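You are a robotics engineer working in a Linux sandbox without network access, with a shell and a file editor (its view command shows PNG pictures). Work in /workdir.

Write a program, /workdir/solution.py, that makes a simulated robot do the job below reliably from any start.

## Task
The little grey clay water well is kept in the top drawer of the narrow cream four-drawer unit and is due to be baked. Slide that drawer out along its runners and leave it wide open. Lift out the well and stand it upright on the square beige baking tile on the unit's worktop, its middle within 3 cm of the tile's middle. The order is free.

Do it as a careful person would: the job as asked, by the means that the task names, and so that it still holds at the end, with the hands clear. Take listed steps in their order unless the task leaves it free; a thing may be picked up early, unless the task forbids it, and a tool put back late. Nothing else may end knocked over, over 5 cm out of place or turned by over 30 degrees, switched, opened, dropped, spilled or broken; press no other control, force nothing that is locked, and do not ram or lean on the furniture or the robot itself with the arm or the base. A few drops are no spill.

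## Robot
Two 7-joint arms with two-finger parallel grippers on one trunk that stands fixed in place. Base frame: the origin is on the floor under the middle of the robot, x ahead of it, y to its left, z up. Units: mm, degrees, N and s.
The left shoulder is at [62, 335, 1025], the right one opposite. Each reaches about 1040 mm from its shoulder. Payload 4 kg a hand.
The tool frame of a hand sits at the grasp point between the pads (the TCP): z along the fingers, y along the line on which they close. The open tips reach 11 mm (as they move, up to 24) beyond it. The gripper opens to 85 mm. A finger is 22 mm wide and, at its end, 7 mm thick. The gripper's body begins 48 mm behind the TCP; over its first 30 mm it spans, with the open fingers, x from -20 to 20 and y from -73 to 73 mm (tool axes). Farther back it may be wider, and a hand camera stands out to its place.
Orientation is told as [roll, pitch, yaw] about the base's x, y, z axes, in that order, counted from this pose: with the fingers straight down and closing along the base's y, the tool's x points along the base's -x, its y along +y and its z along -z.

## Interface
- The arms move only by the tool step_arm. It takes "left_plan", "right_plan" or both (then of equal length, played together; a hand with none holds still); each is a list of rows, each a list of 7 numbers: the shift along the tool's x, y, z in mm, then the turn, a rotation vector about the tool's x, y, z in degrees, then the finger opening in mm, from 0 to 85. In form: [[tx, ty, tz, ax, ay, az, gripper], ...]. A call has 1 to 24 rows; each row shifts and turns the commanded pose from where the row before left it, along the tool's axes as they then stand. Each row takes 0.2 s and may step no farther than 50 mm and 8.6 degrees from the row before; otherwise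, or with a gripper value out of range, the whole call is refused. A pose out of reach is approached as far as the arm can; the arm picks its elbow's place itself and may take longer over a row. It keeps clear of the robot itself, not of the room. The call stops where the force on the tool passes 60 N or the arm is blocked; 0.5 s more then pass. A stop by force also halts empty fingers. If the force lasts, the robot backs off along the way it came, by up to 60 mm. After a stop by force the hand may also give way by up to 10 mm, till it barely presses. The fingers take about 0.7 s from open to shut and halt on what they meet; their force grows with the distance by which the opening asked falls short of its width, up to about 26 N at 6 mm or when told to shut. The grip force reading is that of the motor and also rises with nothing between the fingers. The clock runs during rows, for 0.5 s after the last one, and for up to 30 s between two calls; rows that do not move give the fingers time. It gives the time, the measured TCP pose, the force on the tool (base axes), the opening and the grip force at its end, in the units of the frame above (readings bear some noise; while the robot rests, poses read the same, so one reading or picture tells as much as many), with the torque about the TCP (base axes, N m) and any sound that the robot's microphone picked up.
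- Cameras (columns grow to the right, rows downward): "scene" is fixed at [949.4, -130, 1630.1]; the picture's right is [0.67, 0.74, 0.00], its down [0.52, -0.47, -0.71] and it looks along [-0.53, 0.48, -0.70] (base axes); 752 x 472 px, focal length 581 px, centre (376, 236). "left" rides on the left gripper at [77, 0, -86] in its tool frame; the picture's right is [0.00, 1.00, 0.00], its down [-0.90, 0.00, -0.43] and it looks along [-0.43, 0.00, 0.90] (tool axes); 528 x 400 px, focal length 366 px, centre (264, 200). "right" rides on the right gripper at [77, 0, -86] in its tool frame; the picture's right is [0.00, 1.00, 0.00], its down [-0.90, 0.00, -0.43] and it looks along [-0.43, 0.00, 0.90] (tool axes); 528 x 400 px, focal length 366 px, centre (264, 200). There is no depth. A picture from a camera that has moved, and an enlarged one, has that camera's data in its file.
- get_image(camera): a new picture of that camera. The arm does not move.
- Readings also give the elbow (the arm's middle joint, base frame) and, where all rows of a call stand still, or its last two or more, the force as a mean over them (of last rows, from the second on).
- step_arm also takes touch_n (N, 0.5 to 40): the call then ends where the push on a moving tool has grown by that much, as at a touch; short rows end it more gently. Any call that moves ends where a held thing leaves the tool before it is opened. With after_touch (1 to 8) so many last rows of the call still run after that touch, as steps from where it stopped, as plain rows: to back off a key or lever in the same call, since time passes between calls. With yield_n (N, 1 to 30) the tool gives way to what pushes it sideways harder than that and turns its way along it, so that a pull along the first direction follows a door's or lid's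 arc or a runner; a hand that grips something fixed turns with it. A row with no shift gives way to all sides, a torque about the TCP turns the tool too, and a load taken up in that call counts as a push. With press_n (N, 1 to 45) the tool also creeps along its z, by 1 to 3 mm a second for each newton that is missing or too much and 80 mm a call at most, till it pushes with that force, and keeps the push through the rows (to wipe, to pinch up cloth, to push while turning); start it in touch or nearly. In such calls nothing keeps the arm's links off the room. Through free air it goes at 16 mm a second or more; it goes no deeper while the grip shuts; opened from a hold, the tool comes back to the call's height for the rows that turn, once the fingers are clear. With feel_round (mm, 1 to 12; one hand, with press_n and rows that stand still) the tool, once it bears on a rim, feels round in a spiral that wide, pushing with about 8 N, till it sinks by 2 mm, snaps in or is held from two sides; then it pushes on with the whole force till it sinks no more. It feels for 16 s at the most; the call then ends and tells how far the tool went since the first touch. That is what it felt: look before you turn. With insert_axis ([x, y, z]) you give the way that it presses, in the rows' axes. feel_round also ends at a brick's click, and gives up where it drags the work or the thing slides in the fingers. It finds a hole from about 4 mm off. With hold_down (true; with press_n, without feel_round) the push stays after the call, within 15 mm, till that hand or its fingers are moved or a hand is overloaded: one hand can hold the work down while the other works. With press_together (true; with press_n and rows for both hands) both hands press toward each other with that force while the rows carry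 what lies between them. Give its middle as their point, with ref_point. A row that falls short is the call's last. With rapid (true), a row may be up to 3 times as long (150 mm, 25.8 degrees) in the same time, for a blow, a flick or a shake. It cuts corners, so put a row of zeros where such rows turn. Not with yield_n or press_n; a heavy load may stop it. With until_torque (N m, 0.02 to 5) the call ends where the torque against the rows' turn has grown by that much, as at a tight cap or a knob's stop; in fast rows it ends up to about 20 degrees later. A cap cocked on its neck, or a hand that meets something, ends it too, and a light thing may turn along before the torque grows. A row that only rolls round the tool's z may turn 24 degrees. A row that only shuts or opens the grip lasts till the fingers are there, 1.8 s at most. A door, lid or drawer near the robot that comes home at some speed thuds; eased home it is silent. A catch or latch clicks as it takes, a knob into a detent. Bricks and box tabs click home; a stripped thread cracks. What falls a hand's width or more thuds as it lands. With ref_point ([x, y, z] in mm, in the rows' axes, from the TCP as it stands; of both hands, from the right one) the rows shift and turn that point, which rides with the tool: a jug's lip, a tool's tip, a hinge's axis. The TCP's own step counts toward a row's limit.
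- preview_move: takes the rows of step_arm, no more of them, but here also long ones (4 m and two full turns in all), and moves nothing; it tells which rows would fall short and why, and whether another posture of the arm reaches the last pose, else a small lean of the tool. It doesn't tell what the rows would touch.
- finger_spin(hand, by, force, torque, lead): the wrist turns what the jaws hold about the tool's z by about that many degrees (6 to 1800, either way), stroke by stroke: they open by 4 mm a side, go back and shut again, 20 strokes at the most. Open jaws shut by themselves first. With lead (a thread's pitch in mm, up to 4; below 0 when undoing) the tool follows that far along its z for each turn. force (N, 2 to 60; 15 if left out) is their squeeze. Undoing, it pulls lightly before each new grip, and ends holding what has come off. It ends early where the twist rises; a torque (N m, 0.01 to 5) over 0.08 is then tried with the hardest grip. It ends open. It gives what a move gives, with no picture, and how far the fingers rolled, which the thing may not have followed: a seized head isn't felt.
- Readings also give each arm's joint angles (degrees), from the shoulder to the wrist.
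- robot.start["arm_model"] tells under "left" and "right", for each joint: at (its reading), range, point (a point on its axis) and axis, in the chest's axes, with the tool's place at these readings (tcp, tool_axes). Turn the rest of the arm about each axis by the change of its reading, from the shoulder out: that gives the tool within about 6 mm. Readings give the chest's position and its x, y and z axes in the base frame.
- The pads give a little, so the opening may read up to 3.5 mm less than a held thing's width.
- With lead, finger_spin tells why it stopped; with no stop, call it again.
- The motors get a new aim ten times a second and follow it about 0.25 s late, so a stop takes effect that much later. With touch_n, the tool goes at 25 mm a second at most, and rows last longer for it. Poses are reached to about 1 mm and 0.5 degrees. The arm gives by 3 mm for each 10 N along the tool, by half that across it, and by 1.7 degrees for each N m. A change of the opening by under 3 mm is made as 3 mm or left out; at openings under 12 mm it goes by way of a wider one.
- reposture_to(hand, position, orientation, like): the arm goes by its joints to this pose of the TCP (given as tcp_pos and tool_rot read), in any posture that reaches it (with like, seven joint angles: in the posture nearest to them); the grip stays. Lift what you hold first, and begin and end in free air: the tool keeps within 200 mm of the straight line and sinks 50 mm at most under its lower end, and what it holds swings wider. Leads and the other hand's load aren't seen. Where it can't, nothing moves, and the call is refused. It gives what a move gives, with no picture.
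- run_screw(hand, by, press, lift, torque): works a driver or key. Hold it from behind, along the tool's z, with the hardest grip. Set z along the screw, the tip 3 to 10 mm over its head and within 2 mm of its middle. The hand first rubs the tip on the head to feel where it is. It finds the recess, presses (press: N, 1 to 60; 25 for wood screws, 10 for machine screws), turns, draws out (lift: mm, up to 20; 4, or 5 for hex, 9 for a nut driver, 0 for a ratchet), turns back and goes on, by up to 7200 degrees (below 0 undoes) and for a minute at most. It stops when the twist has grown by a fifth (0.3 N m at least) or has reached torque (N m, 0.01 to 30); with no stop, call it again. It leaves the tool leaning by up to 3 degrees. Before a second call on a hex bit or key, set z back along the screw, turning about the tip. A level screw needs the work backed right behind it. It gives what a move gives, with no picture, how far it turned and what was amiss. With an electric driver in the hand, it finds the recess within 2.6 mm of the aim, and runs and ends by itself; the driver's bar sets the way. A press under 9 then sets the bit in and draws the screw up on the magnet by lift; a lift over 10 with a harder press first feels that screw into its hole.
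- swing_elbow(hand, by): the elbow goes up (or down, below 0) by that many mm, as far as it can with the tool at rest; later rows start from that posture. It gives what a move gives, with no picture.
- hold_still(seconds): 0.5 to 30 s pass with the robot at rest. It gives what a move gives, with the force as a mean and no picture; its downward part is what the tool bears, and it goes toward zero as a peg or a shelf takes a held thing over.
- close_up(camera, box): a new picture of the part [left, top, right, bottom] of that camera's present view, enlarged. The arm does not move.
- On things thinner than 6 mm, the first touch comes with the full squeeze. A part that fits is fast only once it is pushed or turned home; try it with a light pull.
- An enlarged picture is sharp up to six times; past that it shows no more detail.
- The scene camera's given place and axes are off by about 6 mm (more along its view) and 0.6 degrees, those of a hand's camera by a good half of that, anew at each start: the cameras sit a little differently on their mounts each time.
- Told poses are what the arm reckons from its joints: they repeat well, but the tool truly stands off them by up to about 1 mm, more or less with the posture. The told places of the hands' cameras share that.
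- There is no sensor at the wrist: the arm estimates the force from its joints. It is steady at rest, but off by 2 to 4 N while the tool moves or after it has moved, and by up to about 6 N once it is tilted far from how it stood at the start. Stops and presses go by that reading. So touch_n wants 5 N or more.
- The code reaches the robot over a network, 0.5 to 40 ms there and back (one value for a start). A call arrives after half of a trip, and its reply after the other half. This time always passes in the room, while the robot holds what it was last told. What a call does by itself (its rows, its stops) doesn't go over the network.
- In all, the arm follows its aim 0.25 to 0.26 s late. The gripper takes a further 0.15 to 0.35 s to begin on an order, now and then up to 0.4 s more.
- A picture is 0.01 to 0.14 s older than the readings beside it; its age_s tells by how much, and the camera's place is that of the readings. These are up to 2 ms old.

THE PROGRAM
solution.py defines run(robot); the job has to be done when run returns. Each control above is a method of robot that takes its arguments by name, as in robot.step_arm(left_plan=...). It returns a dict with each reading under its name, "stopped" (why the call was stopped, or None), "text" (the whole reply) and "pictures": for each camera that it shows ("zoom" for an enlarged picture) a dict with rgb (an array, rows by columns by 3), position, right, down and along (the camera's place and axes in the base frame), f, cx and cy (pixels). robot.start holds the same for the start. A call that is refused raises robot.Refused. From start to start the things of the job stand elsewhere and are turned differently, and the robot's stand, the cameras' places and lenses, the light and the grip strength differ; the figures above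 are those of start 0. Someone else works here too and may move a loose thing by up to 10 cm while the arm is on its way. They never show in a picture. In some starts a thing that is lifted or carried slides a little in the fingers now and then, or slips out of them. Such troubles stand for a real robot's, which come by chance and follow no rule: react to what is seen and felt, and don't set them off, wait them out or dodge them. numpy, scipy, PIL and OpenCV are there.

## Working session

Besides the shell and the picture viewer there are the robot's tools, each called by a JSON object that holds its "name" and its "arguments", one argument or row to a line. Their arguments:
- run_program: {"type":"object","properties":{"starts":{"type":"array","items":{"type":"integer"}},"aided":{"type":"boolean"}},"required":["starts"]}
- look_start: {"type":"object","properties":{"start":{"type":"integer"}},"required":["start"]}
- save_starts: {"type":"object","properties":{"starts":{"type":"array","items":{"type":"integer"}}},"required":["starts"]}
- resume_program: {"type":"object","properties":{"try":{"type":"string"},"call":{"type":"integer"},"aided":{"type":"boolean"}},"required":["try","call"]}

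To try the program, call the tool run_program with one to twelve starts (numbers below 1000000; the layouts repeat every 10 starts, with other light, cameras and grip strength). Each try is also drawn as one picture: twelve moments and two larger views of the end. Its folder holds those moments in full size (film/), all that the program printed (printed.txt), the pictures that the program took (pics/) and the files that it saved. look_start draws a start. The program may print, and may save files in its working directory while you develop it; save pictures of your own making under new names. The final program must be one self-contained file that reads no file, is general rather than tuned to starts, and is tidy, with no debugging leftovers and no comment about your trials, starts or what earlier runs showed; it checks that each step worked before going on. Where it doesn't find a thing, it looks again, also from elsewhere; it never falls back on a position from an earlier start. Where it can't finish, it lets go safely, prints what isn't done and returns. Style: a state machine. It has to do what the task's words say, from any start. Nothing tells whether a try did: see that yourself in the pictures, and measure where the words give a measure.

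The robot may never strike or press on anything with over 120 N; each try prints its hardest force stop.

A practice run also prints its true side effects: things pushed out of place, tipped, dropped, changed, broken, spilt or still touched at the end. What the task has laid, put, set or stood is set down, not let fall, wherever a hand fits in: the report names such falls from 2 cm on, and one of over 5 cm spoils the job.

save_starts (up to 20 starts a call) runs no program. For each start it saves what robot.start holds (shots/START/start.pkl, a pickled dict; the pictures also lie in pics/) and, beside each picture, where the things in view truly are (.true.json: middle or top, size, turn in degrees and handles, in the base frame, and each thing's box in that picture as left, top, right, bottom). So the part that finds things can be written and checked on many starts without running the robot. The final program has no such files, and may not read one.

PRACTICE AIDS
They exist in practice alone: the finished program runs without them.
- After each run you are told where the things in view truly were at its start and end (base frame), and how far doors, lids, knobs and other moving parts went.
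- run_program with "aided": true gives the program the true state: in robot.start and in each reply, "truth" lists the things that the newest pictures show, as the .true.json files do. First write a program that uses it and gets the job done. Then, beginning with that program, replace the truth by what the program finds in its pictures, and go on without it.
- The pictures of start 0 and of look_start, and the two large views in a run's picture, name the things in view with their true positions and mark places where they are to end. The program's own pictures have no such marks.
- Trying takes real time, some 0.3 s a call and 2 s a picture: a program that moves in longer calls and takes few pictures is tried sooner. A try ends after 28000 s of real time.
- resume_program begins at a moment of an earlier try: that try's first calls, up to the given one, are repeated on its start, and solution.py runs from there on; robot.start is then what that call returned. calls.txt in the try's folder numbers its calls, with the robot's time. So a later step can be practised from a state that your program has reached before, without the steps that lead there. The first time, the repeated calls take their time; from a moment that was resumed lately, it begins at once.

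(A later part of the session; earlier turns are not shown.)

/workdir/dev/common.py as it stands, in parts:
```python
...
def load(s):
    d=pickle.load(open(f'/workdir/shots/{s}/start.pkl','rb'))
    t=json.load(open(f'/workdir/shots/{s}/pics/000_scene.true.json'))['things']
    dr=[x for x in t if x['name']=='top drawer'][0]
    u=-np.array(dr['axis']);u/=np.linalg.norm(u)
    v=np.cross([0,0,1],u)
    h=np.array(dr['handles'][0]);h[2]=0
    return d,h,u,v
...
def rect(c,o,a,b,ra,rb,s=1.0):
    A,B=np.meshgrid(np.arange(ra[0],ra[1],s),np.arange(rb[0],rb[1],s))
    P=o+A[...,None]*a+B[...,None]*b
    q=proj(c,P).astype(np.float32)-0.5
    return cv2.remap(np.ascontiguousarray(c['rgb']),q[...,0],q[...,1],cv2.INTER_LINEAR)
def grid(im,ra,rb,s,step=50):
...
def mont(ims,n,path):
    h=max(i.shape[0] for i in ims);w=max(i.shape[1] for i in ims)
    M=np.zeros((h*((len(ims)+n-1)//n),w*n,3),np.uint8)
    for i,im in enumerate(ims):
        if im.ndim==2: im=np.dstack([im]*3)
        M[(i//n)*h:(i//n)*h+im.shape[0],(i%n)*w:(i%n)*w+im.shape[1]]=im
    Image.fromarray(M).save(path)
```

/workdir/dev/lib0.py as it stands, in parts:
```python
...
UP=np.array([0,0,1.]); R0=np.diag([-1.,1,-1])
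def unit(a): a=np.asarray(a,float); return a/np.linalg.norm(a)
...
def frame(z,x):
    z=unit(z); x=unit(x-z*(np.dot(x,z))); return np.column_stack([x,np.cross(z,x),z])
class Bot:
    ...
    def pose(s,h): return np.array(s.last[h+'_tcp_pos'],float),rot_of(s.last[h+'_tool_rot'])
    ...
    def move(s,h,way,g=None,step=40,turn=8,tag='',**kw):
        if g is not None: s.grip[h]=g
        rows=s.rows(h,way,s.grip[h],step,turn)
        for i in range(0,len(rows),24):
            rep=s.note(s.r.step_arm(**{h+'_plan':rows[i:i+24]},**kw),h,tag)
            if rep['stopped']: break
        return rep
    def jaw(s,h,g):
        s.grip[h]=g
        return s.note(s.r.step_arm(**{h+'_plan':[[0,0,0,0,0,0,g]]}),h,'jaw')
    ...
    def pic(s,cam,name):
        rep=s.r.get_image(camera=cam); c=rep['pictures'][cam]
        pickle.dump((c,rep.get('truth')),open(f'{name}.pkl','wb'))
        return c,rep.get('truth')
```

```bash
cd /workdir/runs/002_start5; ls . pics; grep -v "^\[{" printed.txt | cut -c1-260; cd /workdir/dev; cat > show.py <<'E'
import sys,pickle
from common import *
out=sys.argv[1];n=int(sys.argv[2])
mont([pickle.load(open(f,'rb'))[0]['rgb'] for f in sys.argv[3:]],n,out)
E
R=../runs/002_start5; python3 show.py r1.png 3 $R/h1.pkl $R/h2.pkl $R/h3.pkl $R/l0.pkl $R/l1.pkl $R/l2.pkl; python3 show.py r2.png 2 $R/s?.pkl
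```

```text
.:
calls.txt
film
film.png
h1.pkl
h2.pkl
h3.pkl
l0.pkl
l1.pkl
l2.pkl
pics
printed.txt
s1.pkl
s2.pkl
s3.pkl
s4.pkl
solution.py

pics:
000_left.json
000_left.png
000_right.json
000_right.png
000_scene.json
000_scene.png
005_right.json
005_right.png
006_scene.json
006_scene.png
008_right.json
008_right.png
013_right.json
013_right.png
014_scene.json
014_scene.png
025_scene.json
025_scene.png
030_scene.json
030_scene.png
032_left.json
032_left.png
034_left.json
034_left.png
037_left.json
037_left.png
<class 'list'>
 left t 1.7 [349.6, 520.5, 1150.0] [0.0, 0.0, -0.1] F [1.4, -0.9, -3.4] T [0.28, 0.23, -0.03] w 85.3 0.0 q [17.1, 5.2, 57.2, 84.1, -4.4, 93.1, -140.2] stop None []
     ["left joints allow a turn about the tool's z of: [320.0, -80.0]"]
 right t 5.0 [463.4, 114.0, 1084.5] [0.2, 0.0, 65.2] F [1.5, 0.3, 0.5] T [0.03, 0.27, -0.02] w 85.3 0.1 q [32.8, 59.7, -94.4, 31.9, 76.0, 117.6, 175.7] stop None []
     ['right hand out of reach, approached as far as the arm can: row 9 (row 9: joint 6, 7 at its end (1 is at the shoulder); short by 8.0 mm and 2.0 degrees)', "right joints allow a turn about the tool's z of: [360.0, 0.0]"]
 right t 8.0 [514.5, 184.3, 865.1] [-55.4, -0.2, 89.9] F [-0.2, -1.0, 1.7] T [0.06, 0.05, 0.13] w 85.3 0.0 q [39.5, 71.7, -62.0, 82.3, 115.9, 93.3, 148.0] stop None []
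     ["right joints allow a turn about the tool's z of: [340.0, -30.0]"]
 right t 9.9 [601.5, 186.1, 801.4] [-54.9, 0.2, 90.0] F [2.4, -2.8, 1.1] T [0.28, 0.16, 0.13] w 85.3 0.1 q [36.2, 78.8, -57.7, 71.8, 121.7, 82.6, 153.6] stop None []
     ["right joints allow a turn about the tool's z of: [360.0, -20.0]"]
jaw right t 11.3 [601.5, 185.9, 800.9] [-54.9, 0.2, 90.0] F [2.5, -2.8, 1.0] T [0.29, 0.16, 0.13] w 35.9 0.1 q [36.2, 78.9, -57.7, 71.8, 121.7, 82.6, 153.6] stop None []
     ["right joints allow a turn about the tool's z of: [360.0, -20.0]"]
 right t 14.4 [653.3, 184.6, 765.4] [-54.9, 0.2, 89.9] F [0.8, -1.5, 0.6] T [0.11, -0.11, 0.06] w 35.9 0.0 q [35.0, 83.1, -55.4, 63.6, 123.9, 75.7, 157.3] stop None []
     ["right joints allow a turn about the tool's z of: [360.0, -20.0]"]
jaw right t 15.8 [653.9, 184.9, 764.9] [-54.7, -0.2, 90.0] F [4.0, -2.2, 1.9] T [0.05, 0.45, 0.18] w 11.7 38.0 q [34.8, 83.1, -55.4, 63.7, 124.0, 75.3, 157.1] stop None []
     ["right joints allow a turn about the tool's z of: [360.0, -20.0]"]
pull 15 right t 16.8 [646.8, 184.9, 765.0] [-55.6, -0.1, 90.0] F [17.6, 4.0, 0.3] T [0.47, 0.19, 0.33] w 11.2 37.9 q [35.0, 83.3, -55.7, 65.2, 125.2, 76.8, 155.6] stop None []
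     ["right joints allow a turn about the tool's z of: [360.0, -20.0]"]
pull 60 right t 18.5 [585.8, 184.7, 764.9] [-55.2, 0.0, 90.0] F [2.5, -2.2, -2.2] T [0.46, -0.29, 0.17] w 11.2 38.4 q [37.1, 81.9, -56.4, 73.5, 124.3, 83.4, 149.0] stop None []
     ["right joints allow a turn about the tool's z of: [360.0, -30.0]"]
pull 120 right t 20.3 [534.4, 184.6, 765.6] [-49.7, 0.2, 89.7] F [5.6, -3.9, -5.3] T [0.5, 0.01, 0.03] w 11.7 37.3 q [38.1, 80.2, -59.6, 77.5, 118.4, 86.1, 148.1] stop None []
     ["right joints allow a turn about the tool's z of: [360.0, -30.0]"]
pull 200 right t 22.4 [454.0, 184.6, 767.1] [-42.0, 0.0, 90.0] F [3.2, -4.0, -8.1] T [0.35, 0.2, -0.2] w 11.7 37.7 q [39.7, 78.7, -65.1, 83.1, 111.1, 89.7, 145.1] stop None []
     ["right joints allow a turn about the tool's z of: [340.0, -30.0]"]
pull 280 right t 24.6 [374.9, 184.6, 768.2] [-34.8, 0.1, 90.0] F [4.7, -2.5, -15.1] T [0.55, 0.15, 0.04] w 11.7 37.3 q [42.2, 78.6, -70.9, 86.7, 104.9, 93.3, 141.5] stop None []
     ["right joints allow a turn about the tool's z of: [320.0, -30.0]"]
pull 360 right t 26.7 [295.4, 184.7, 768.9] [-30.3, 0.1, 89.9] F [2.5, -2.6, -17.8] T [0.28, -0.16, 0.0] w 11.7 38.2 q [46.9, 78.7, -74.3, 89.3, 99.9, 96.2, 135.1] stop None []
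     ["right joints allow a turn about the tool's z of: [310.0, -40.0]"]
pull 420 right t 28.5 [236.4, 184.6, 769.0] [-29.9, 0.2, 90.0] F [4.2, -4.2, -13.9] T [0.13, 0.06, -0.09] w 11.7 37.8 q [52.7, 78.9, -75.0, 90.5, 97.3, 98.6, 128.8] stop None []
     ["right joints allow a turn about the tool's z of: [310.0, -40.0]"]
pull 450 right t 29.8 [210.1, 184.6, 769.1] [-30.0, 0.1, 90.0] F [9.6, -5.9, -10.6] T [0.17, 0.44, -0.09] w 11.7 37.6 q [55.6, 78.6, -74.6, 90.7, 95.9, 99.1, 125.8] stop None []
     ["right joints allow a turn about the tool's z of: [300.0, -50.0]"]
jaw right t 32.0 [210.1, 184.6, 769.3] [-30.0, 0.0, 90.0] F [1.4, -1.1, 1.9] T [0.07, 0.1, 0.18] w 35.9 0.1 q [55.6, 78.4, -74.3, 90.7, 95.8, 98.9, 125.8] stop None []
     ["right joints allow a turn about the tool's z of: [300.0, -50.0]"]
 right t 35.0 [237.2, 185.3, 1020.8] [-29.9, -0.4, 90.5] F [2.2, -0.1, 0.5] T [0.04, 0.24, -0.28] w 35.9 0.1 q [53.7, 49.5, -73.3, 76.1, 72.7, 102.0, 150.1] stop None []
     ["right joints allow a turn about the tool's z of: [340.0, -20.0]"]
 right t 38.5 [334.6, -196.1, 1133.2] [-3.5, 0.0, 89.8] F [2.1, 0.5, 0.3] T [-0.21, 0.35, 0.03] w 85.3 0.2 q [-23.0, 50.8, -129.2, 92.8, 46.5, 117.7, 175.3] stop None []
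     ['right hand out of reach, approached as far as the arm can: row 11 (row 11: joint 6, 7 at its end (1 is at the shoulder); short by 20.0 mm and 1.0 degrees)', "right joints allow a turn about the tool's z of: [360.0, 0.0]"]
 left t 41.2 [461.2, 184.7, 1099.6] [0.2, 0.1, -0.1] F [1.0, -0.7, -1.8] T [0.16, 0.16, 0.11] w 85.3 0.0 q [65.2, 25.6, 72.6, 79.8, -24.2, 91.9, -175.2] stop None []
     ["left joints allow a turn about the tool's z of: [360.0, -30.0]"]
 left t 42.7 [560.2, 185.5, 1000.0] [-0.1, -0.1, 0.3] F [1.4, 0.3, -1.1] T [-0.06, 0.26, -0.02] w 85.3 0.1 q [49.2, 42.0, 66.5, 75.0, -38.0, 86.3, -167.0] stop None []
     ["left joints allow a turn about the tool's z of: [360.0, -20.0]"]
 left t 44.2 [409.3, 184.7, 951.0] [0.0, 0.1, -0.2] F [0.6, -1.5, -1.6] T [0.29, 0.21, -0.07] w 85.3 0.0 q [75.7, 32.6, 80.1, 108.6, -34.6, 69.2, -163.4] stop None []
     ["left joints allow a turn about the tool's z of: [360.0, -40.0]"]
```

View /workdir/dev/r1.png

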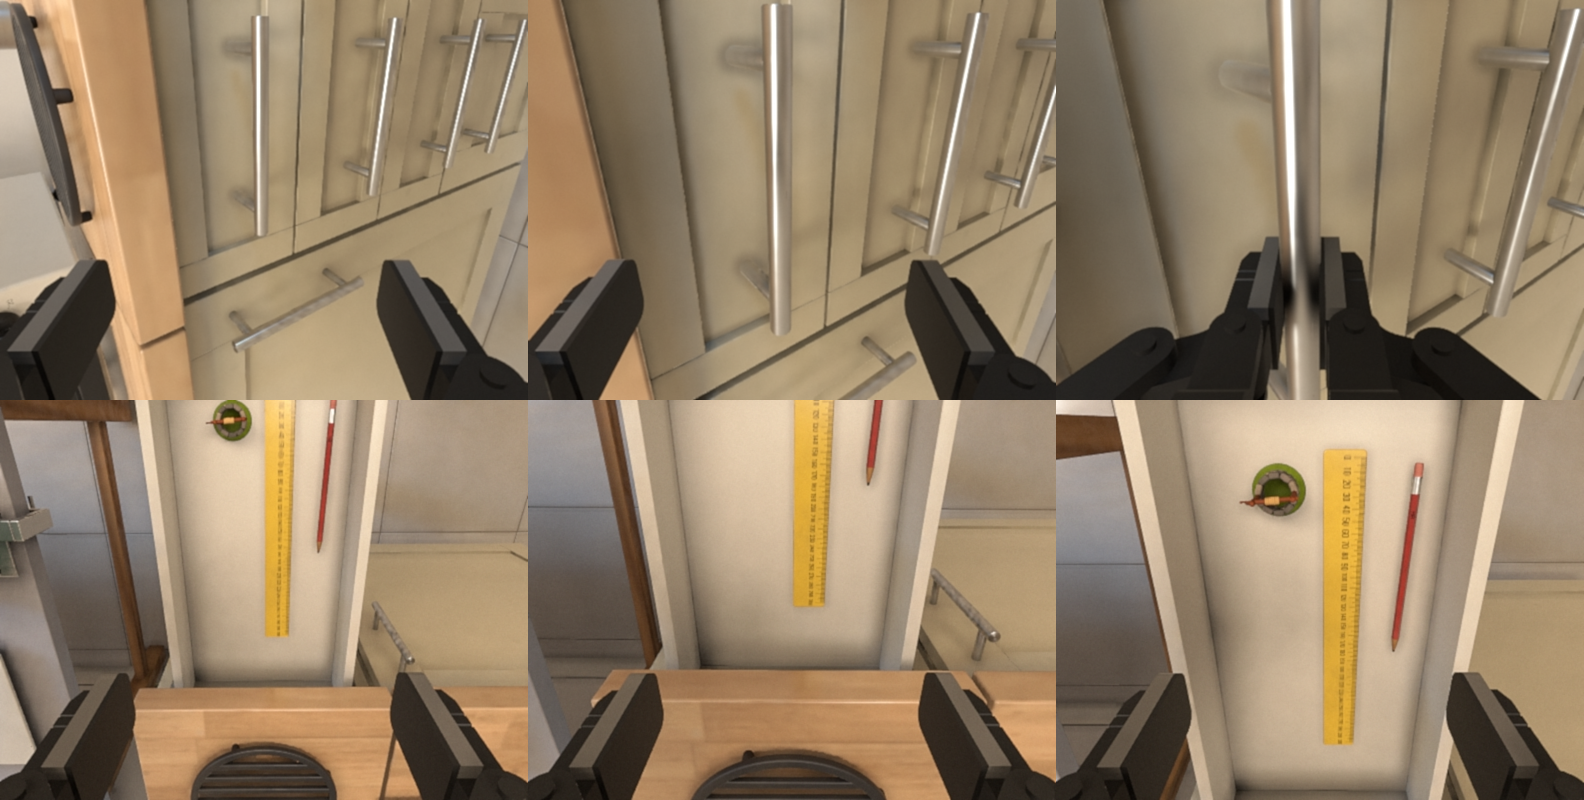

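View /workdir/dev/r2.png

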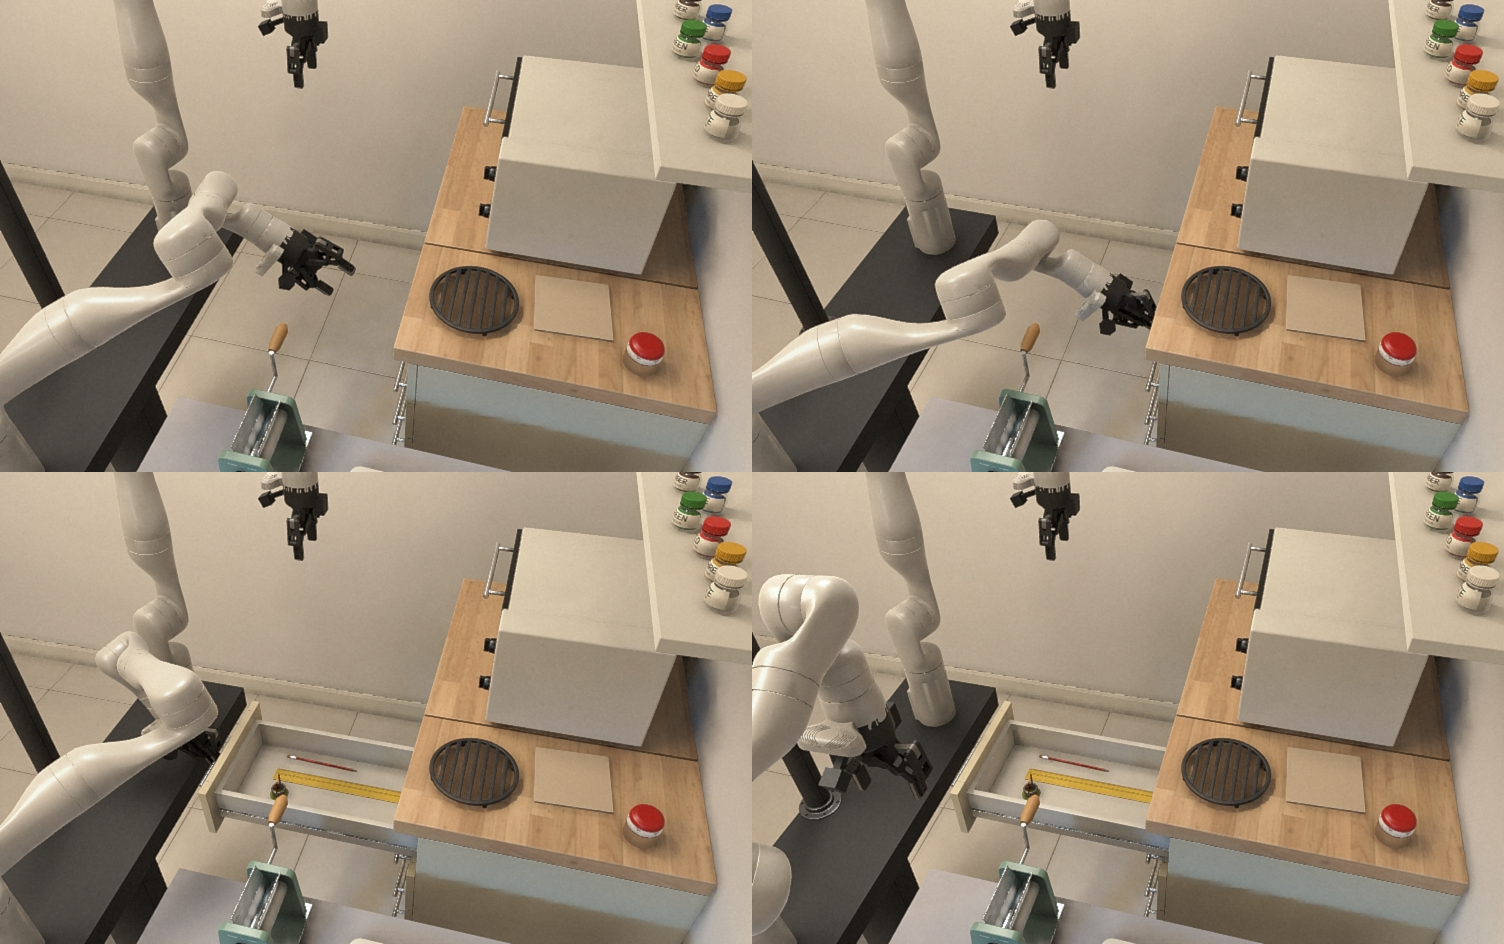

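```bash
cd /workdir/dev; tail -5 ../runs/002_start5/calls.txt | cut -c1-200; cat >> lib0.py <<'E'
def proj(c,P):
    d=np.asarray(P,float)-np.array(c['position'])
    z=d@np.array(c['along'])
    return np.stack([c['cx']+c['f']*(d@np.array(c['right']))/z,c['cy']+c['f']*(d@np.array(c['down']))/z],-1)
def zoom(b,cam,P,half,name):
    c,t=b.pic(cam,name)
    x,y=proj(c,P); r=half*c['f']/np.linalg.norm(P-c['position'])
    rep=b.r.close_up(camera=cam,box=[int(max(0,x-r)),int(max(0,y-r)),int(min(x+r,2*c['cx'])),int(min(y+r,2*c['cy']))])
    z=rep['pictures']['zoom']; print({k:(v if k!='rgb' else v.shape) for k,v in z.items()})
    pickle.dump((z,t),open(f'{name}z.pkl','wb'))
E
cat > ex2.py <<'E'
def run(robot):
    b=Bot(robot)
    W=np.array([379,150,753.]); u=np.array([1,0,0.]); v=np.cross(UP,u)
    h='left'
    def aim(R,dist):
        al=R@unit([-.43,0,.9]); return W-al*dist-R@np.array([77,0,-86.])
    zoom(b,'scene',W,45,'a0')
    R=frame(-UP,-u); b.move(h,[(W+UP*90,R)]); zoom(b,h,W,45,'a1')
    R=frame(-UP+u*0.45,-u); b.move(h,[(aim(R,240),R)]); zoom(b,h,W,45,'a2')
    d=unit(u-v); R=frame(-UP+d*0.4,-d); b.move(h,[(aim(R,260),R)]); zoom(b,h,W,45,'a3')
    d=unit(u*.3-v); R=frame(-UP+d*0.4,-d); b.move(h,[(aim(R,280),R)]); zoom(b,h,W,45,'a4')
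    R=frame(-UP,-u); b.move(h,[(W+UP*250-u*70,R)]); b.pic(h,'a5')
    b.r.close_up(camera='scene',box=[150,200,450,420])
E
cat lib0.py ex2.py > ../solution.py
```

```text
27 41.2 s get_image
28 42.7 s step_arm
29 42.8 s get_image
30 44.2 s step_arm
31 44.3 s get_image
```

{"name": "resume_program", "arguments": {
  "try": "002_start5",
  "call": 31,
  "aided": true
}}

```text
start 5: the program ran to its end; ended at 53 s after 17 calls; force stops 0; side effects: none; picture: runs/003_start5/film.png
truly, at the start (base frame, mm): top drawer middle [895.0, 185.0, 748.0], slid to 0.0 (shut 0.0, open 445.0); baking tile top [995.0, 220.0, 876.0], turned -90.0 degrees; sheeter crank middle [472.0, -159.0, 881.0], turned to 0.0 degrees (shut 0.0, open 360.0); clay oven temperature dial middle [793.0, 368.0, 1062.0], turned to 0.0 degrees (shut 0.0, open 270.0); clay oven timer dial middle [793.0, 368.0, 964.0], turned to 0.0 degrees (shut 0.0, open 270.0); rear roller middle [507.0, -200.0, 865.0], turned to 0.0 degrees (shut 0.0, open 360.0); thickness dial middle [490.0, -276.0, 857.0], turned to 0.0 degrees (shut 0.0, open 90.0); clay oven door middle [807.0, 589.0, 1013.0], turned to -0.0 degrees (shut 0.0, open 88.0); trivet middle [800.0, 185.0, 879.0], turned -90.0 degrees
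truly, at the end (base frame, mm): top drawer middle [450.0, 185.0, 748.0], slid to 445.0 (shut 0.0, open 445.0); clay water well middle [379.0, 150.0, 753.0], turned -85.0 degrees; baking tile top [995.0, 220.0, 876.0], turned -90.0 degrees; sheeter crank middle [472.0, -159.0, 881.0], turned to 0.0 degrees (shut 0.0, open 360.0); rear roller middle [507.0, -200.0, 865.0], turned to 0.0 degrees (shut 0.0, open 360.0); pencil middle [443.0, 260.0, 732.0], turned -2.0 degrees; thickness dial middle [490.0, -276.0, 857.0], turned to 0.0 degrees (shut 0.0, open 90.0); ruler middle [504.0, 205.0, 730.0], turned 0.0 degrees
truly, parts that move: top drawer slides from 0 (shut) to 445 (open) mm: 0 at the start, 0 to 445 on the way, 445 at the end; sheeter crank turns from 0 (shut) to 360 (open) degrees: 0 at the start, 0 to 0 on the way, 0 at the end; clay oven temperature dial turns from 0 (shut) to 270 (open) degrees: 0 at the start, 0 to 0 on the way, 0 at the end; clay oven timer dial turns from 0 (shut) to 270 (open) degrees: 0 at the start, 0 to 0 on the way, 0 at the end; rear roller turns from 0 (shut) to 360 (open) degrees: 0 at the start, 0 to 0 on the way, 0 at the end; thickness dial turns from 0 (shut) to 90 (open) degrees: 0 at the start, 0 to 0 on the way, 0 at the end; clay oven door turns from 0 (shut) to 88 (open) degrees: -0 at the start, -0 to -0 on the way, -0 at the end; second drawer slides from 0 (shut) to 445 (open) mm: 0 at the start, 0 to 0 on the way, 0 at the end
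9, 841.9] [0.2, -0.2, -0.1] F [1.0, 0.3, 0.0] T [-0.03, 0.19, -0.01] w 85.3 0.2 q [75.1, 41.3, 69.1, 119.9, -49.0, 54.4, -158.4] stop None []
     ["left joints allow a turn about the tool's z of: [360.0, -30.0]"]
{'position': array([302.5, 149.8, 928.7]), 'right': array([0.0013, 1.    , 0.0025]), 'down': array([ 0.9006, -0.0023,  0.4346]), 'along': array([ 0.4346,  0.0016, -0.9007]), 'f': 851.8, 'cx': 266.3, 'cy': 232.6, 'age_s': 0.085, 'rgb': (400, 528, 3)}
 left t 50.0 [302.9, 147.8, 862.7] [0.0, -23.9, 0.4] F [1.1, -0.3, -1.3] T [0.08, 0.12, 0.01] w 85.3 0.1 q [88.9, 99.4, 149.8, 145.1, -64.5, 117.1, -124.7] stop None []
     ["left joints allow a turn about the tool's z of: [0.0, 0.0]"]
{'position': array([197.7, 147.2, 911.4]), 'right': array([-6.9e-03,  1.0e+00,  7.0e-04]), 'down': array([0.6499, 0.0039, 0.76  ]), 'along': array([ 0.76  ,  0.0057, -0.6499]), 'f': 1069.4, 'cx': 259.6, 'cy': 213.1, 'age_s': 0.078, 'rgb': (400, 528, 3)}
 left t 50.8 [302.9, 147.8, 862.9] [0.0, -23.8, 0.4] F [1.1, -0.3, -1.3] T [0.09, 0.12, 0.01] w 85.3 0.0 q [88.8, 99.2, 149.7, 145.0, -64.5, 117.1, -124.6] stop None []
     ['left hand out of reach, approached as far as the arm can: row 1 (row 1: joint 4, 6 at its end (1 is at the shoulder); short by 13.0 mm and 8.0 degrees)', "left joints allow a turn about the tool's z of: [300.0, -50.0]"]
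{'position': array([198.1, 147.1, 911.5]), 'right': array([-7.4e-03,  1.0e+00, -2.0e-04]), 'down': array([0.6513, 0.0049, 0.7588]), 'along': array([ 0.7588,  0.0055, -0.6513]), 'f': 1069.4, 'cx': 259.6, 'cy': 213.1, 'age_s': 0.088, 'rgb': (400, 528, 3)}
 left t 51.7 [301.6, 147.5, 863.8] [-0.1, -23.8, -0.1] F [0.6, -0.8, -1.3] T [0.24, 0.05, 0.01] w 85.3 0.0 q [88.9, 98.8, 149.8, 145.1, -64.2, 116.9, -123.9] stop None []
     ['left hand out of reach, approached as far as the arm can: row 1 (row 1: joint 4, 6 at its end (1 is at the shoulder); short by 11.0 mm and 7.0 degrees)', "left joints allow a turn about the tool's z of: [300.0, -50.0]"]
{'position': array([197. , 147.9, 912.7]), 'right': array([ 1.8e-03,  1.0e+00, -5.0e-04]), 'down': array([ 0.6514, -0.0008,  0.7588]), 'along': array([ 0.7588, -0.0017, -0.6514]), 'f': 1069.4, 'cx': 255.2, 'cy': 213.1, 'age_s': 0.065, 'rgb': (400, 528, 3)}
 left t 53.3 [309.4, 150.0, 1003.5] [0.5, 0.0, 0.1] F [1.0, 0.4, -2.3] T [-0.05, 0.22, -0.09] w 85.3 0.0 q [89.2, 62.5, 128.4, 113.0, -47.0, 108.7, -138.9] stop None []
     ["left joints allow a turn about the tool's z of: [70.0, -40.0]"]
```

```bash
cd /workdir/dev; R=../runs/003_start5; python3 show.py r1.png 3 $R/a0z.pkl $R/a1z.pkl $R/a2z.pkl $R/a5.pkl $R/a1.pkl $(ls $R/a2.pkl); ls $R/pics | tail -4
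```

```text
056_left.json
056_left.png
057_zoom.json
057_zoom.png
```

View /workdir/dev/r1.png

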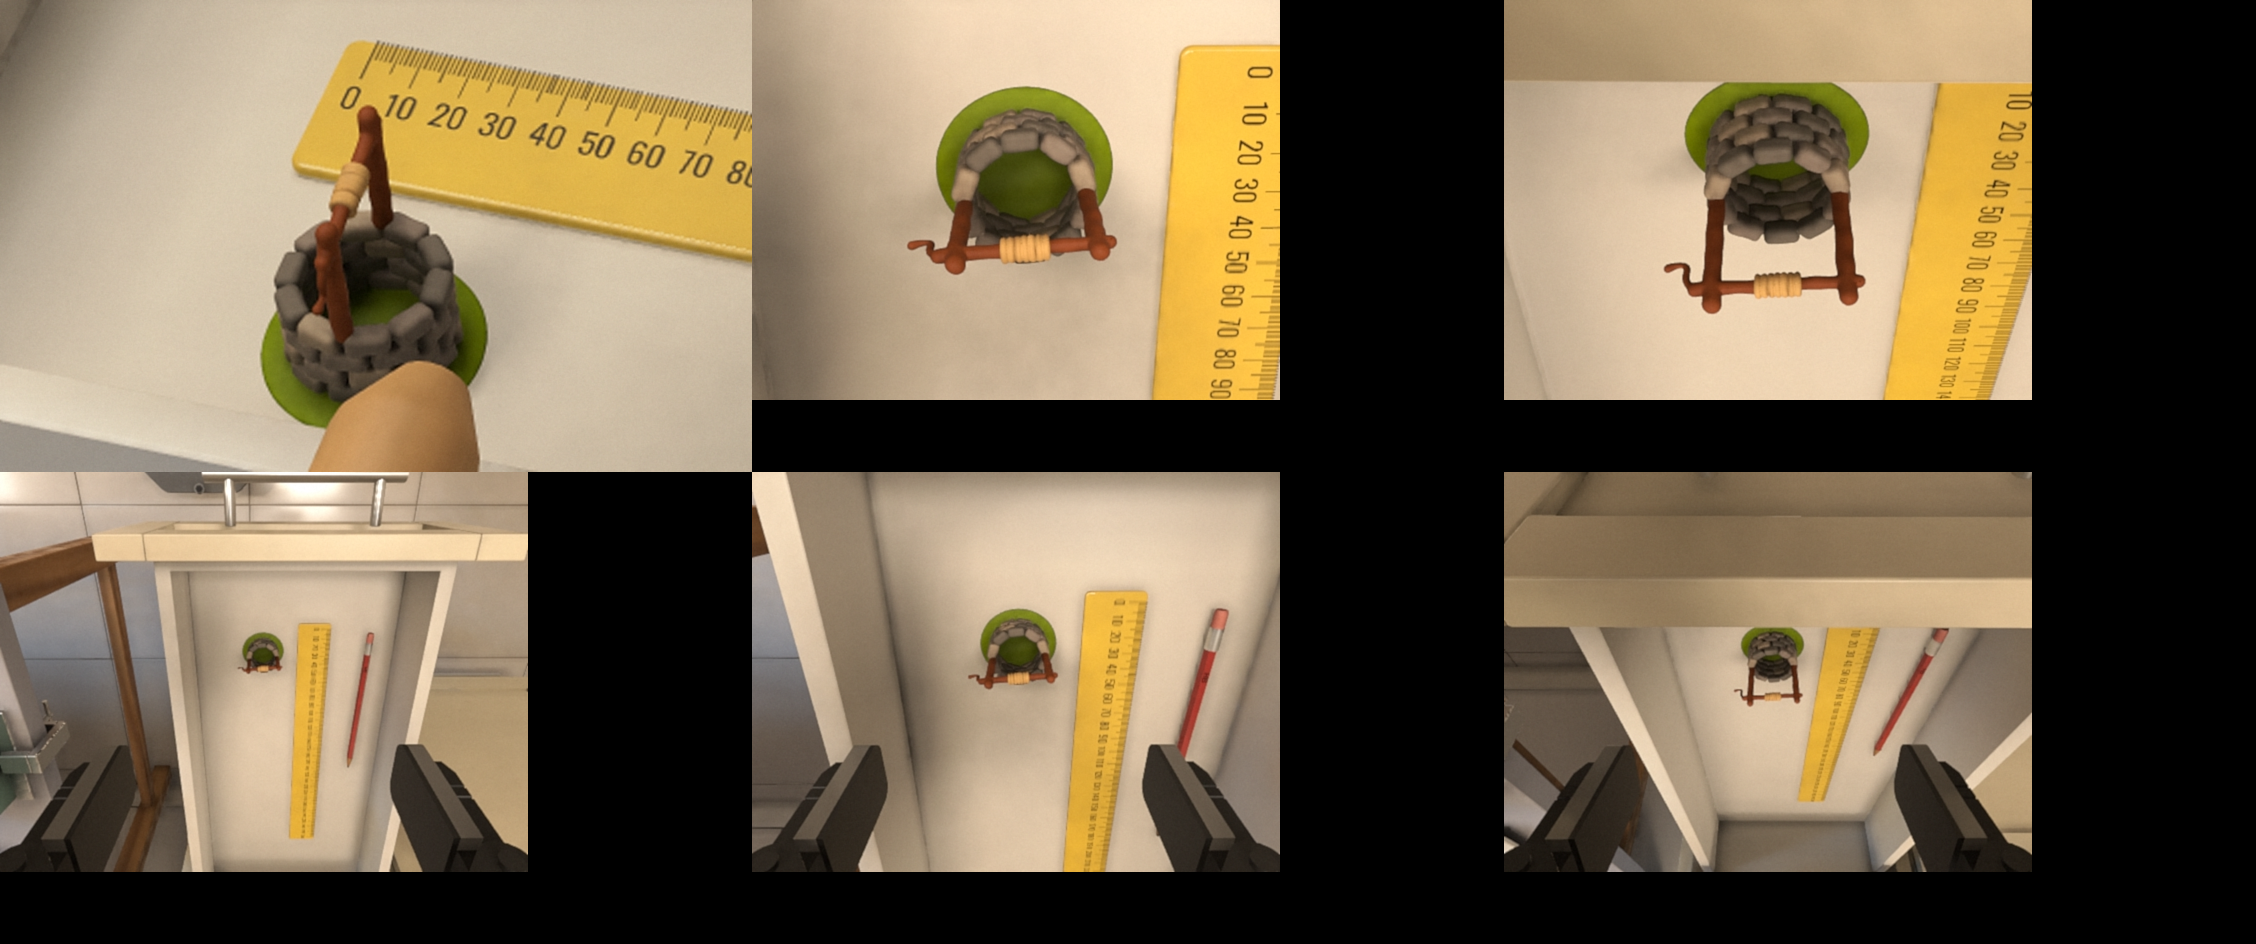

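```bash
cd /workdir/dev; cat >> common.py <<'E'
def ray(c,x,y):
    d=np.array(c['along'])+(x-c['cx'])/c['f']*np.array(c['right'])+(y-c['cy'])/c['f']*np.array(c['down']); return np.array(c['position']),d/np.linalg.norm(d)
def onz(c,x,y,z):
    o,d=ray(c,x,y); return o+d*(z-o[2])/d[2]
def onp(c,x,y,ax,val):
    o,d=ray(c,x,y); return o+d*(val-o[ax])/d[ax]
def P(f): return pickle.load(open(f,'rb'))[0]
np.set_printoptions(precision=1,suppress=True)
E
cat > r3.py <<'E'
from common import *
R='../runs/003_start5/'
a5,a1,a2,a1z,a2z,a0z=[P(R+n+'.pkl') for n in 'a5 a1 a2 a1z a2z a0z'.split()]
print('floor corners',onz(a5,189,101,728),onz(a5,405,101,728))
print('floor far',onz(a2,1718-1504,821-472,728),onz(a2,1870-1504,821-472,728))
for z in (790,800,805,810,815,820):
    print(z,'wall top in',onz(a5,170,99,z),onz(a5,443,99,z),'out',onz(a5,155,92,z),onz(a5,457,92,z))
for z in (810,820,825,830,835):
    print(z,'front top',onz(a5,95,62,z),onz(a5,95,88,z),onz(a2,264,578-472,z),onz(a2,264,627-472,z))
print('disc',[onz(a1z,x-752,y,729) for x,y in[(936,165),(1113,165),(1025,86)]])
for x,y in [(1712,305),(1850,295),(1712,291),(1666,268),(1865,282),(1715,198),(1840,194),(1705,180),(1849,175),(1707,150)]:
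    print(x,y,onp(a2z,x-1504,y,0,379))
for z in (748,750,752):print(z,[onz(a2z,x-1504,y,z) for x,y in[(1705,190),(1849,185),(1778,147),(1780,241)]])
E
python3 r3.py
```

```text
floor corners [299.7  79.8 728. ] [299.6 289.9 728. ]
floor far [749.8  77.6 728. ] [748.8 301.2 728. ]
790 wall top in [286.7  76.6 790. ] [286.5 296.3 790. ] out [281.2  65.3 790. ] [281.  306.4 790. ]
800 wall top in [284.8  79.  800. ] [284.7 291.4 800. ] out [279.6  68.1 800. ] [279.4 301.1 800. ]
805 wall top in [283.9  80.2 805. ] [283.8 288.9 805. ] out [278.8  69.5 805. ] [278.6 298.5 805. ]
810 wall top in [283.   81.4 810. ] [282.9 286.5 810. ] out [278.   70.9 810. ] [277.8 295.9 810. ]
815 wall top in [282.1  82.6 815. ] [282. 284. 815.] out [277.1  72.3 815. ] [276.9 293.3 815. ]
820 wall top in [281.2  83.8 820. ] [281.1 281.6 820. ] out [276.3  73.7 820. ] [276.1 290.7 820. ]
810 front top [257.1  30.6 810. ] [275.1  27.1 810. ] [268.9 147.8 810. ] [290.5 147.9 810. ]
820 front top [256.2  34.9 820. ] [273.6  31.5 820. ] [261.8 147.7 820. ] [281.3 147.8 820. ]
825 front top [255.8  37.  825. ] [272.8  33.6 825. ] [258.3 147.7 825. ] [276.7 147.8 825. ]
830 front top [255.4  39.1 830. ] [272.1  35.8 830. ] [254.8 147.7 830. ] [272.1 147.8 830. ]
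835 front top [254.9  41.2 835. ] [271.3  38.  835. ] [251.3 147.6 835. ] [267.6 147.7 835. ]
disc [array([380. , 129.6, 729. ]), array([380.1, 173.9, 729. ]), array([359.7, 151.8, 729. ])]
1712 305 [379.  137.8 781.5]
1850 295 [379.  166.6 778.8]
1712 291 [379.  137.7 777.9]
1666 268 [379.  127.7 771.9]
1865 282 [379.  170.  775.4]
1715 198 [379.  137.6 751.9]
1840 194 [379.  165.9 750.6]
1705 180 [379.  135.1 746.5]
1849 175 [379.  168.2 744.7]
1707 150 [379.  135.3 736.9]
748 [array([380.7, 135.1, 748. ]), array([378.8, 168. , 748. ]), array([366.5, 151.6, 748. ]), array([399.2, 152.7, 748. ])]
750 [array([378.5, 135.3, 750. ]), array([376.6, 167.8, 750. ]), array([364.4, 151.6, 750. ]), array([396.7, 152.6, 750. ])]
752 [array([376.2, 135.4, 752. ]), array([374.4, 167.5, 752. ]), array([362.3, 151.5, 752. ]), array([394.2, 152.5, 752. ])]
```

```bash
cd /workdir/dev; cat > ex3.py <<'E'
def run(robot):
    b=Bot(robot)
    W=np.array([379.5,152,728.]); u=np.array([1,0,0.]); v=np.cross(UP,u)
    h='left'
    def snap(name):
        p,R=b.pose(h); zoom(b,'scene',p-R[:,2]*130,190,name); pickle.dump((p,R),open(name+'p.pkl','wb'))
    cam=robot.get_image(camera='scene')['pictures']['scene']['position']
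    p=np.array([520,150,1080.]); los=unit(p+UP*100-cam)
    z=unit(-UP-los*(-UP@los)); z=unit(z*0.6-UP*0.4)
    y=unit(los-z*(los@z)); x=np.cross(y,z)
    b.move(h,[(p,frame(z,x))],g=32); snap('g0')
    R=frame(z,y)
    b.move(h,[(p,R)],g=32); snap('g1')
    b.jaw(h,60); snap('g2')
    # pick
    th=np.radians(35); d=-v
    R=frame(d*np.sin(th)-UP*np.cos(th),-d)
    G=W+UP*(5+11*np.sin(th)+12*np.cos(th))-R[:,2]*10
    b.move(h,[(G-R[:,2]*60+UP*120,R),(G-R[:,2]*60,R)],g=60); zoom(b,h,W+UP*20,50,'k0')
    b.move(h,[(G,R)],step=10,touch_n=8); zoom(b,h,W+UP*20,50,'k1'); zoom(b,'scene',W+UP*60,140,'k1s')
    b.jaw(h,0); zoom(b,h,W+UP*20,50,'k2')
    b.move(h,[(G+UP*40,R)],step=10); zoom(b,h,W+UP*60,50,'k3'); c,t=b.pic(h,'k3')
    print([x for x in t if 'well' in x['name']])
    b.move(h,[(G+UP*190,R)],step=20); zoom(b,'scene',W+UP*210,70,'k4'); c,t=b.pic(h,'k5')
    print([x for x in t if 'well' in x['name']])
E
cat lib0.py ex3.py > ../solution.py
```

```text
(no output)
```

{"name": "resume_program", "arguments": {
  "try": "002_start5",
  "call": 31,
  "aided": true
}}

```text
start 5: the program ran to its end; ended at 61 s after 29 calls; force stops 0; side effects: mini well is still touched; picture: runs/004_start5/film.png
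truly, at the start (base frame, mm): top drawer middle [895.0, 185.0, 748.0], slid to 0.0 (shut 0.0, open 445.0); baking tile top [995.0, 220.0, 876.0], turned -90.0 degrees; sheeter crank middle [472.0, -159.0, 881.0], turned to 0.0 degrees (shut 0.0, open 360.0); clay oven temperature dial middle [793.0, 368.0, 1062.0], turned to 0.0 degrees (shut 0.0, open 270.0); clay oven timer dial middle [793.0, 368.0, 964.0], turned to 0.0 degrees (shut 0.0, open 270.0); rear roller middle [507.0, -200.0, 865.0], turned to 0.0 degrees (shut 0.0, open 360.0); thickness dial middle [490.0, -276.0, 857.0], turned to 0.0 degrees (shut 0.0, open 90.0); clay oven door middle [807.0, 589.0, 1013.0], turned to -0.0 degrees (shut 0.0, open 88.0); trivet middle [800.0, 185.0, 879.0], turned -90.0 degrees
truly, at the end (base frame, mm): top drawer middle [450.0, 185.0, 748.0], slid to 445.0 (shut 0.0, open 445.0); clay water well middle [381.0, 136.0, 923.0], turned -90.0 degrees; baking tile top [995.0, 220.0, 876.0], turned -90.0 degrees; pencil middle [443.0, 260.0, 732.0], turned -2.0 degrees; ruler middle [504.0, 205.0, 730.0], turned 0.0 degrees; sheeter crank middle [472.0, -159.0, 881.0], turned to 0.0 degrees (shut 0.0, open 360.0); rear roller middle [507.0, -200.0, 865.0], turned to 0.0 degrees (shut 0.0, open 360.0); thickness dial middle [490.0, -276.0, 857.0], turned to 0.0 degrees (shut 0.0, open 90.0); trivet middle [800.0, 185.0, 879.0], turned -90.0 degrees
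truly, parts that move: top drawer slides from 0 (shut) to 445 (open) mm: 0 at the start, 0 to 445 on the way, 445 at the end; sheeter crank turns from 0 (shut) to 360 (open) degrees: 0 at the start, 0 to 0 on the way, 0 at the end; clay oven temperature dial turns from 0 (shut) to 270 (open) degrees: 0 at the start, 0 to 0 on the way, 0 at the end; clay oven timer dial turns from 0 (shut) to 270 (open) degrees: 0 at the start, 0 to 0 on the way, 0 at the end; rear roller turns from 0 (shut) to 360 (open) degrees: 0 at the start, 0 to 0 on the way, 0 at the end; thickness dial turns from 0 (shut) to 90 (open) degrees: 0 at the start, 0 to 0 on the way, 0 at the end; clay oven door turns from 0 (shut) to 88 (open) degrees: -0 at the start, -0 to -0 on the way, -0 at the end
t the tool's z of: [180.0, -170.0]", "stopped in row 5 (left hand): the force on the tool changed by as much as was asked; the commanded pose now lies on the row's line, as far along as the tool got"]
{'position': array([380.4, 284.2, 806. ]), 'right': array([ 1.    , -0.0019,  0.0041]), 'down': array([-0.0046, -0.5034,  0.8641]), 'along': array([ 5.000e-04, -8.641e-01, -5.034e-01]), 'f': 579.1, 'cx': 268.7, 'cy': 134.4, 'age_s': 0.086, 'rgb': (400, 528, 3)}
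{'position': array([ 818.6, -718.7, 1856.6]), 'right': array([0.9697, 0.2442, 0.    ]), 'down': array([ 0.1651, -0.6554, -0.7371]), 'along': array([-0.18  ,  0.7147, -0.6758]), 'f': 2448.4, 'cx': 744.2, 'cy': -11.3, 'age_s': 0.068, 'rgb': (472, 752, 3)}
jaw left t 57.2 [380.4, 172.4, 777.9] [0.3, -34.6, -90.3] F [2.7, 0.1, 0.9] T [-0.07, 0.32, -0.32] w 3.9 33.3 q [21.7, 45.0, 34.8, 132.0, -82.0, 59.2, -7.6] stop None []
     ["left joints allow a turn about the tool's z of: [180.0, -170.0]"]
{'position': array([380.3, 284.5, 806.2]), 'right': array([ 1.    , -0.0021,  0.0066]), 'down': array([-0.0067, -0.4997,  0.8662]), 'along': array([ 0.0015, -0.8662, -0.4997]), 'f': 579.1, 'cx': 268.0, 'cy': 137.5, 'age_s': 0.08, 'rgb': (400, 528, 3)}
 left t 58.4 [378.8, 157.7, 797.0] [-0.1, -35.1, -90.1] F [2.2, 0.3, -3.5] T [-0.35, 0.28, -0.33] w 3.9 34.0 q [24.1, 41.7, 35.0, 131.9, -80.0, 58.9, -12.5] stop None []
     ["left joints allow a turn about the tool's z of: [190.0, -160.0]"]
{'position': array([378.9, 270. , 824. ]), 'right': array([ 1.0e+00, -2.9e-03,  4.0e-04]), 'down': array([-0.0017, -0.4905,  0.8714]), 'along': array([-0.0024, -0.8714, -0.4905]), 'f': 544.6, 'cx': 260.3, 'cy': 102.6, 'age_s': 0.082, 'rgb': (400, 528, 3)}
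[{'name': 'clay water well', 'centre': [380.0, 135.0, 773.0], 'size': [46.0, 42.0, 50.0], 'yaw': -90.0, 'tilt': 1, 'foot_top_z': [747.0, 798.0]}]
 left t 60.7 [380.0, 157.9, 947.4] [0.0, -35.0, -89.6] F [1.4, 0.3, -3.0] T [-0.35, 0.24, -0.17] w 3.9 34.2 q [34.6, 17.4, 44.5, 124.0, -54.0, 64.0, -47.1] stop None []
     ["left joints allow a turn about the tool's z of: [230.0, -150.0]"]
{'position': array([ 818.6, -718.7, 1856.6]), 'right': array([0.9697, 0.2442, 0.    ]), 'down': array([ 0.1651, -0.6554, -0.7371]), 'along': array([-0.18  ,  0.7147, -0.6758]), 'f': 4500.7, 'cx': 1104.8, 'cy': 124.9, 'age_s': 0.074, 'rgb': (472, 752, 3)}
[{'name': 'clay water well', 'centre': [381.0, 136.0, 923.0], 'size': [46.0, 42.0, 50.0], 'yaw': -90.0, 'tilt': 1, 'foot_top_z': [898.0, 948.0]}]
```

```bash
cd /workdir/dev; R=../runs/004_start5; grep -E "^( |jaw)? ?left t" $R/printed.txt | cut -c1-230; grep -E "stopped|reach" $R/printed.txt | cut -c1-300; python3 show.py r1.png 3 $R/k0z.pkl $R/k1z.pkl $R/k2z.pkl $R/k1sz.pkl $R/k4z.pkl $R/k5.pkl
cat > r4.py <<'E'
from common import *
R='../runs/004_start5/'
ims=[]
for n,ax in (('g0',0),('g1',1),('g2',1)):
    c=P(R+n+'z.pkl');p,Rm=pickle.load(open(R+n+'p.pkl','rb'))
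    ra,rb=(-130,130),(-330,50)
    ims.append(grid(rect(c,p,Rm[:,ax],Rm[:,2],ra,rb,.5),ra,rb,.5,20))
mont(ims,3,'r2.png')
E
python3 r4.py
```

```text
 left t 46.0 [520.3, 150.4, 1079.9] [-21.9, -0.2, 19.1] F [-0.3, 0.9, -2.1] T [-0.3, -0.07, -0.08] w 32.5 0.0 q [58.2, 32.4, 82.2, 86.5, -53.9, 90.3, -175.5] stop None []
 left t 49.1 [520.4, 149.9, 1080.4] [0.2, -22.5, -71.1] F [1.9, 1.2, -1.1] T [-0.27, 0.18, -0.08] w 32.5 0.1 q [51.2, 23.6, 63.0, 86.5, -43.7, 80.7, -93.2] stop None []
jaw left t 50.5 [520.4, 150.1, 1080.1] [-0.4, -22.4, -70.7] F [2.1, 1.7, -1.0] T [-0.35, 0.24, -0.06] w 60.3 0.1 q [50.8, 23.9, 62.9, 86.1, -43.9, 81.4, -93.4] stop None []
 left t 53.0 [379.3, 193.9, 806.0] [0.1, -34.8, -90.2] F [1.8, 0.9, -1.3] T [-0.25, 0.19, -0.22] w 60.3 0.1 q [19.4, 40.4, 37.2, 131.3, -74.2, 60.6, -11.6] stop None []
 left t 55.4 [380.4, 172.4, 777.4] [0.2, -34.4, -90.2] F [3.3, -1.5, 2.0] T [0.26, 0.38, -0.33] w 60.3 0.1 q [21.9, 45.0, 34.9, 131.9, -81.9, 59.0, -7.9] stop stopped in row 5 (left hand): the force on the tool changed by as much 
jaw left t 57.2 [380.4, 172.4, 777.9] [0.3, -34.6, -90.3] F [2.7, 0.1, 0.9] T [-0.07, 0.32, -0.32] w 3.9 33.3 q [21.7, 45.0, 34.8, 132.0, -82.0, 59.2, -7.6] stop None []
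 left t 58.4 [378.8, 157.7, 797.0] [-0.1, -35.1, -90.1] F [2.2, 0.3, -3.5] T [-0.35, 0.28, -0.33] w 3.9 34.0 q [24.1, 41.7, 35.0, 131.9, -80.0, 58.9, -12.5] stop None []
 left t 60.7 [380.0, 157.9, 947.4] [0.0, -35.0, -89.6] F [1.4, 0.3, -3.0] T [-0.35, 0.24, -0.17] w 3.9 34.2 q [34.6, 17.4, 44.5, 124.0, -54.0, 64.0, -47.1] stop None []
 left t 55.4 [380.4, 172.4, 777.4] [0.2, -34.4, -90.2] F [3.3, -1.5, 2.0] T [0.26, 0.38, -0.33] w 60.3 0.1 q [21.9, 45.0, 34.9, 131.9, -81.9, 59.0, -7.9] stop stopped in row 5 (left hand): the force on the tool changed by as much as was asked; the commanded pose now lies on the row's line, as far al
     ["left joints allow a turn about the tool's z of: [180.0, -170.0]", "stopped in row 5 (left hand): the force on the tool changed by as much as was asked; the commanded pose now lies on the row's line, as far along as the tool got"]
```

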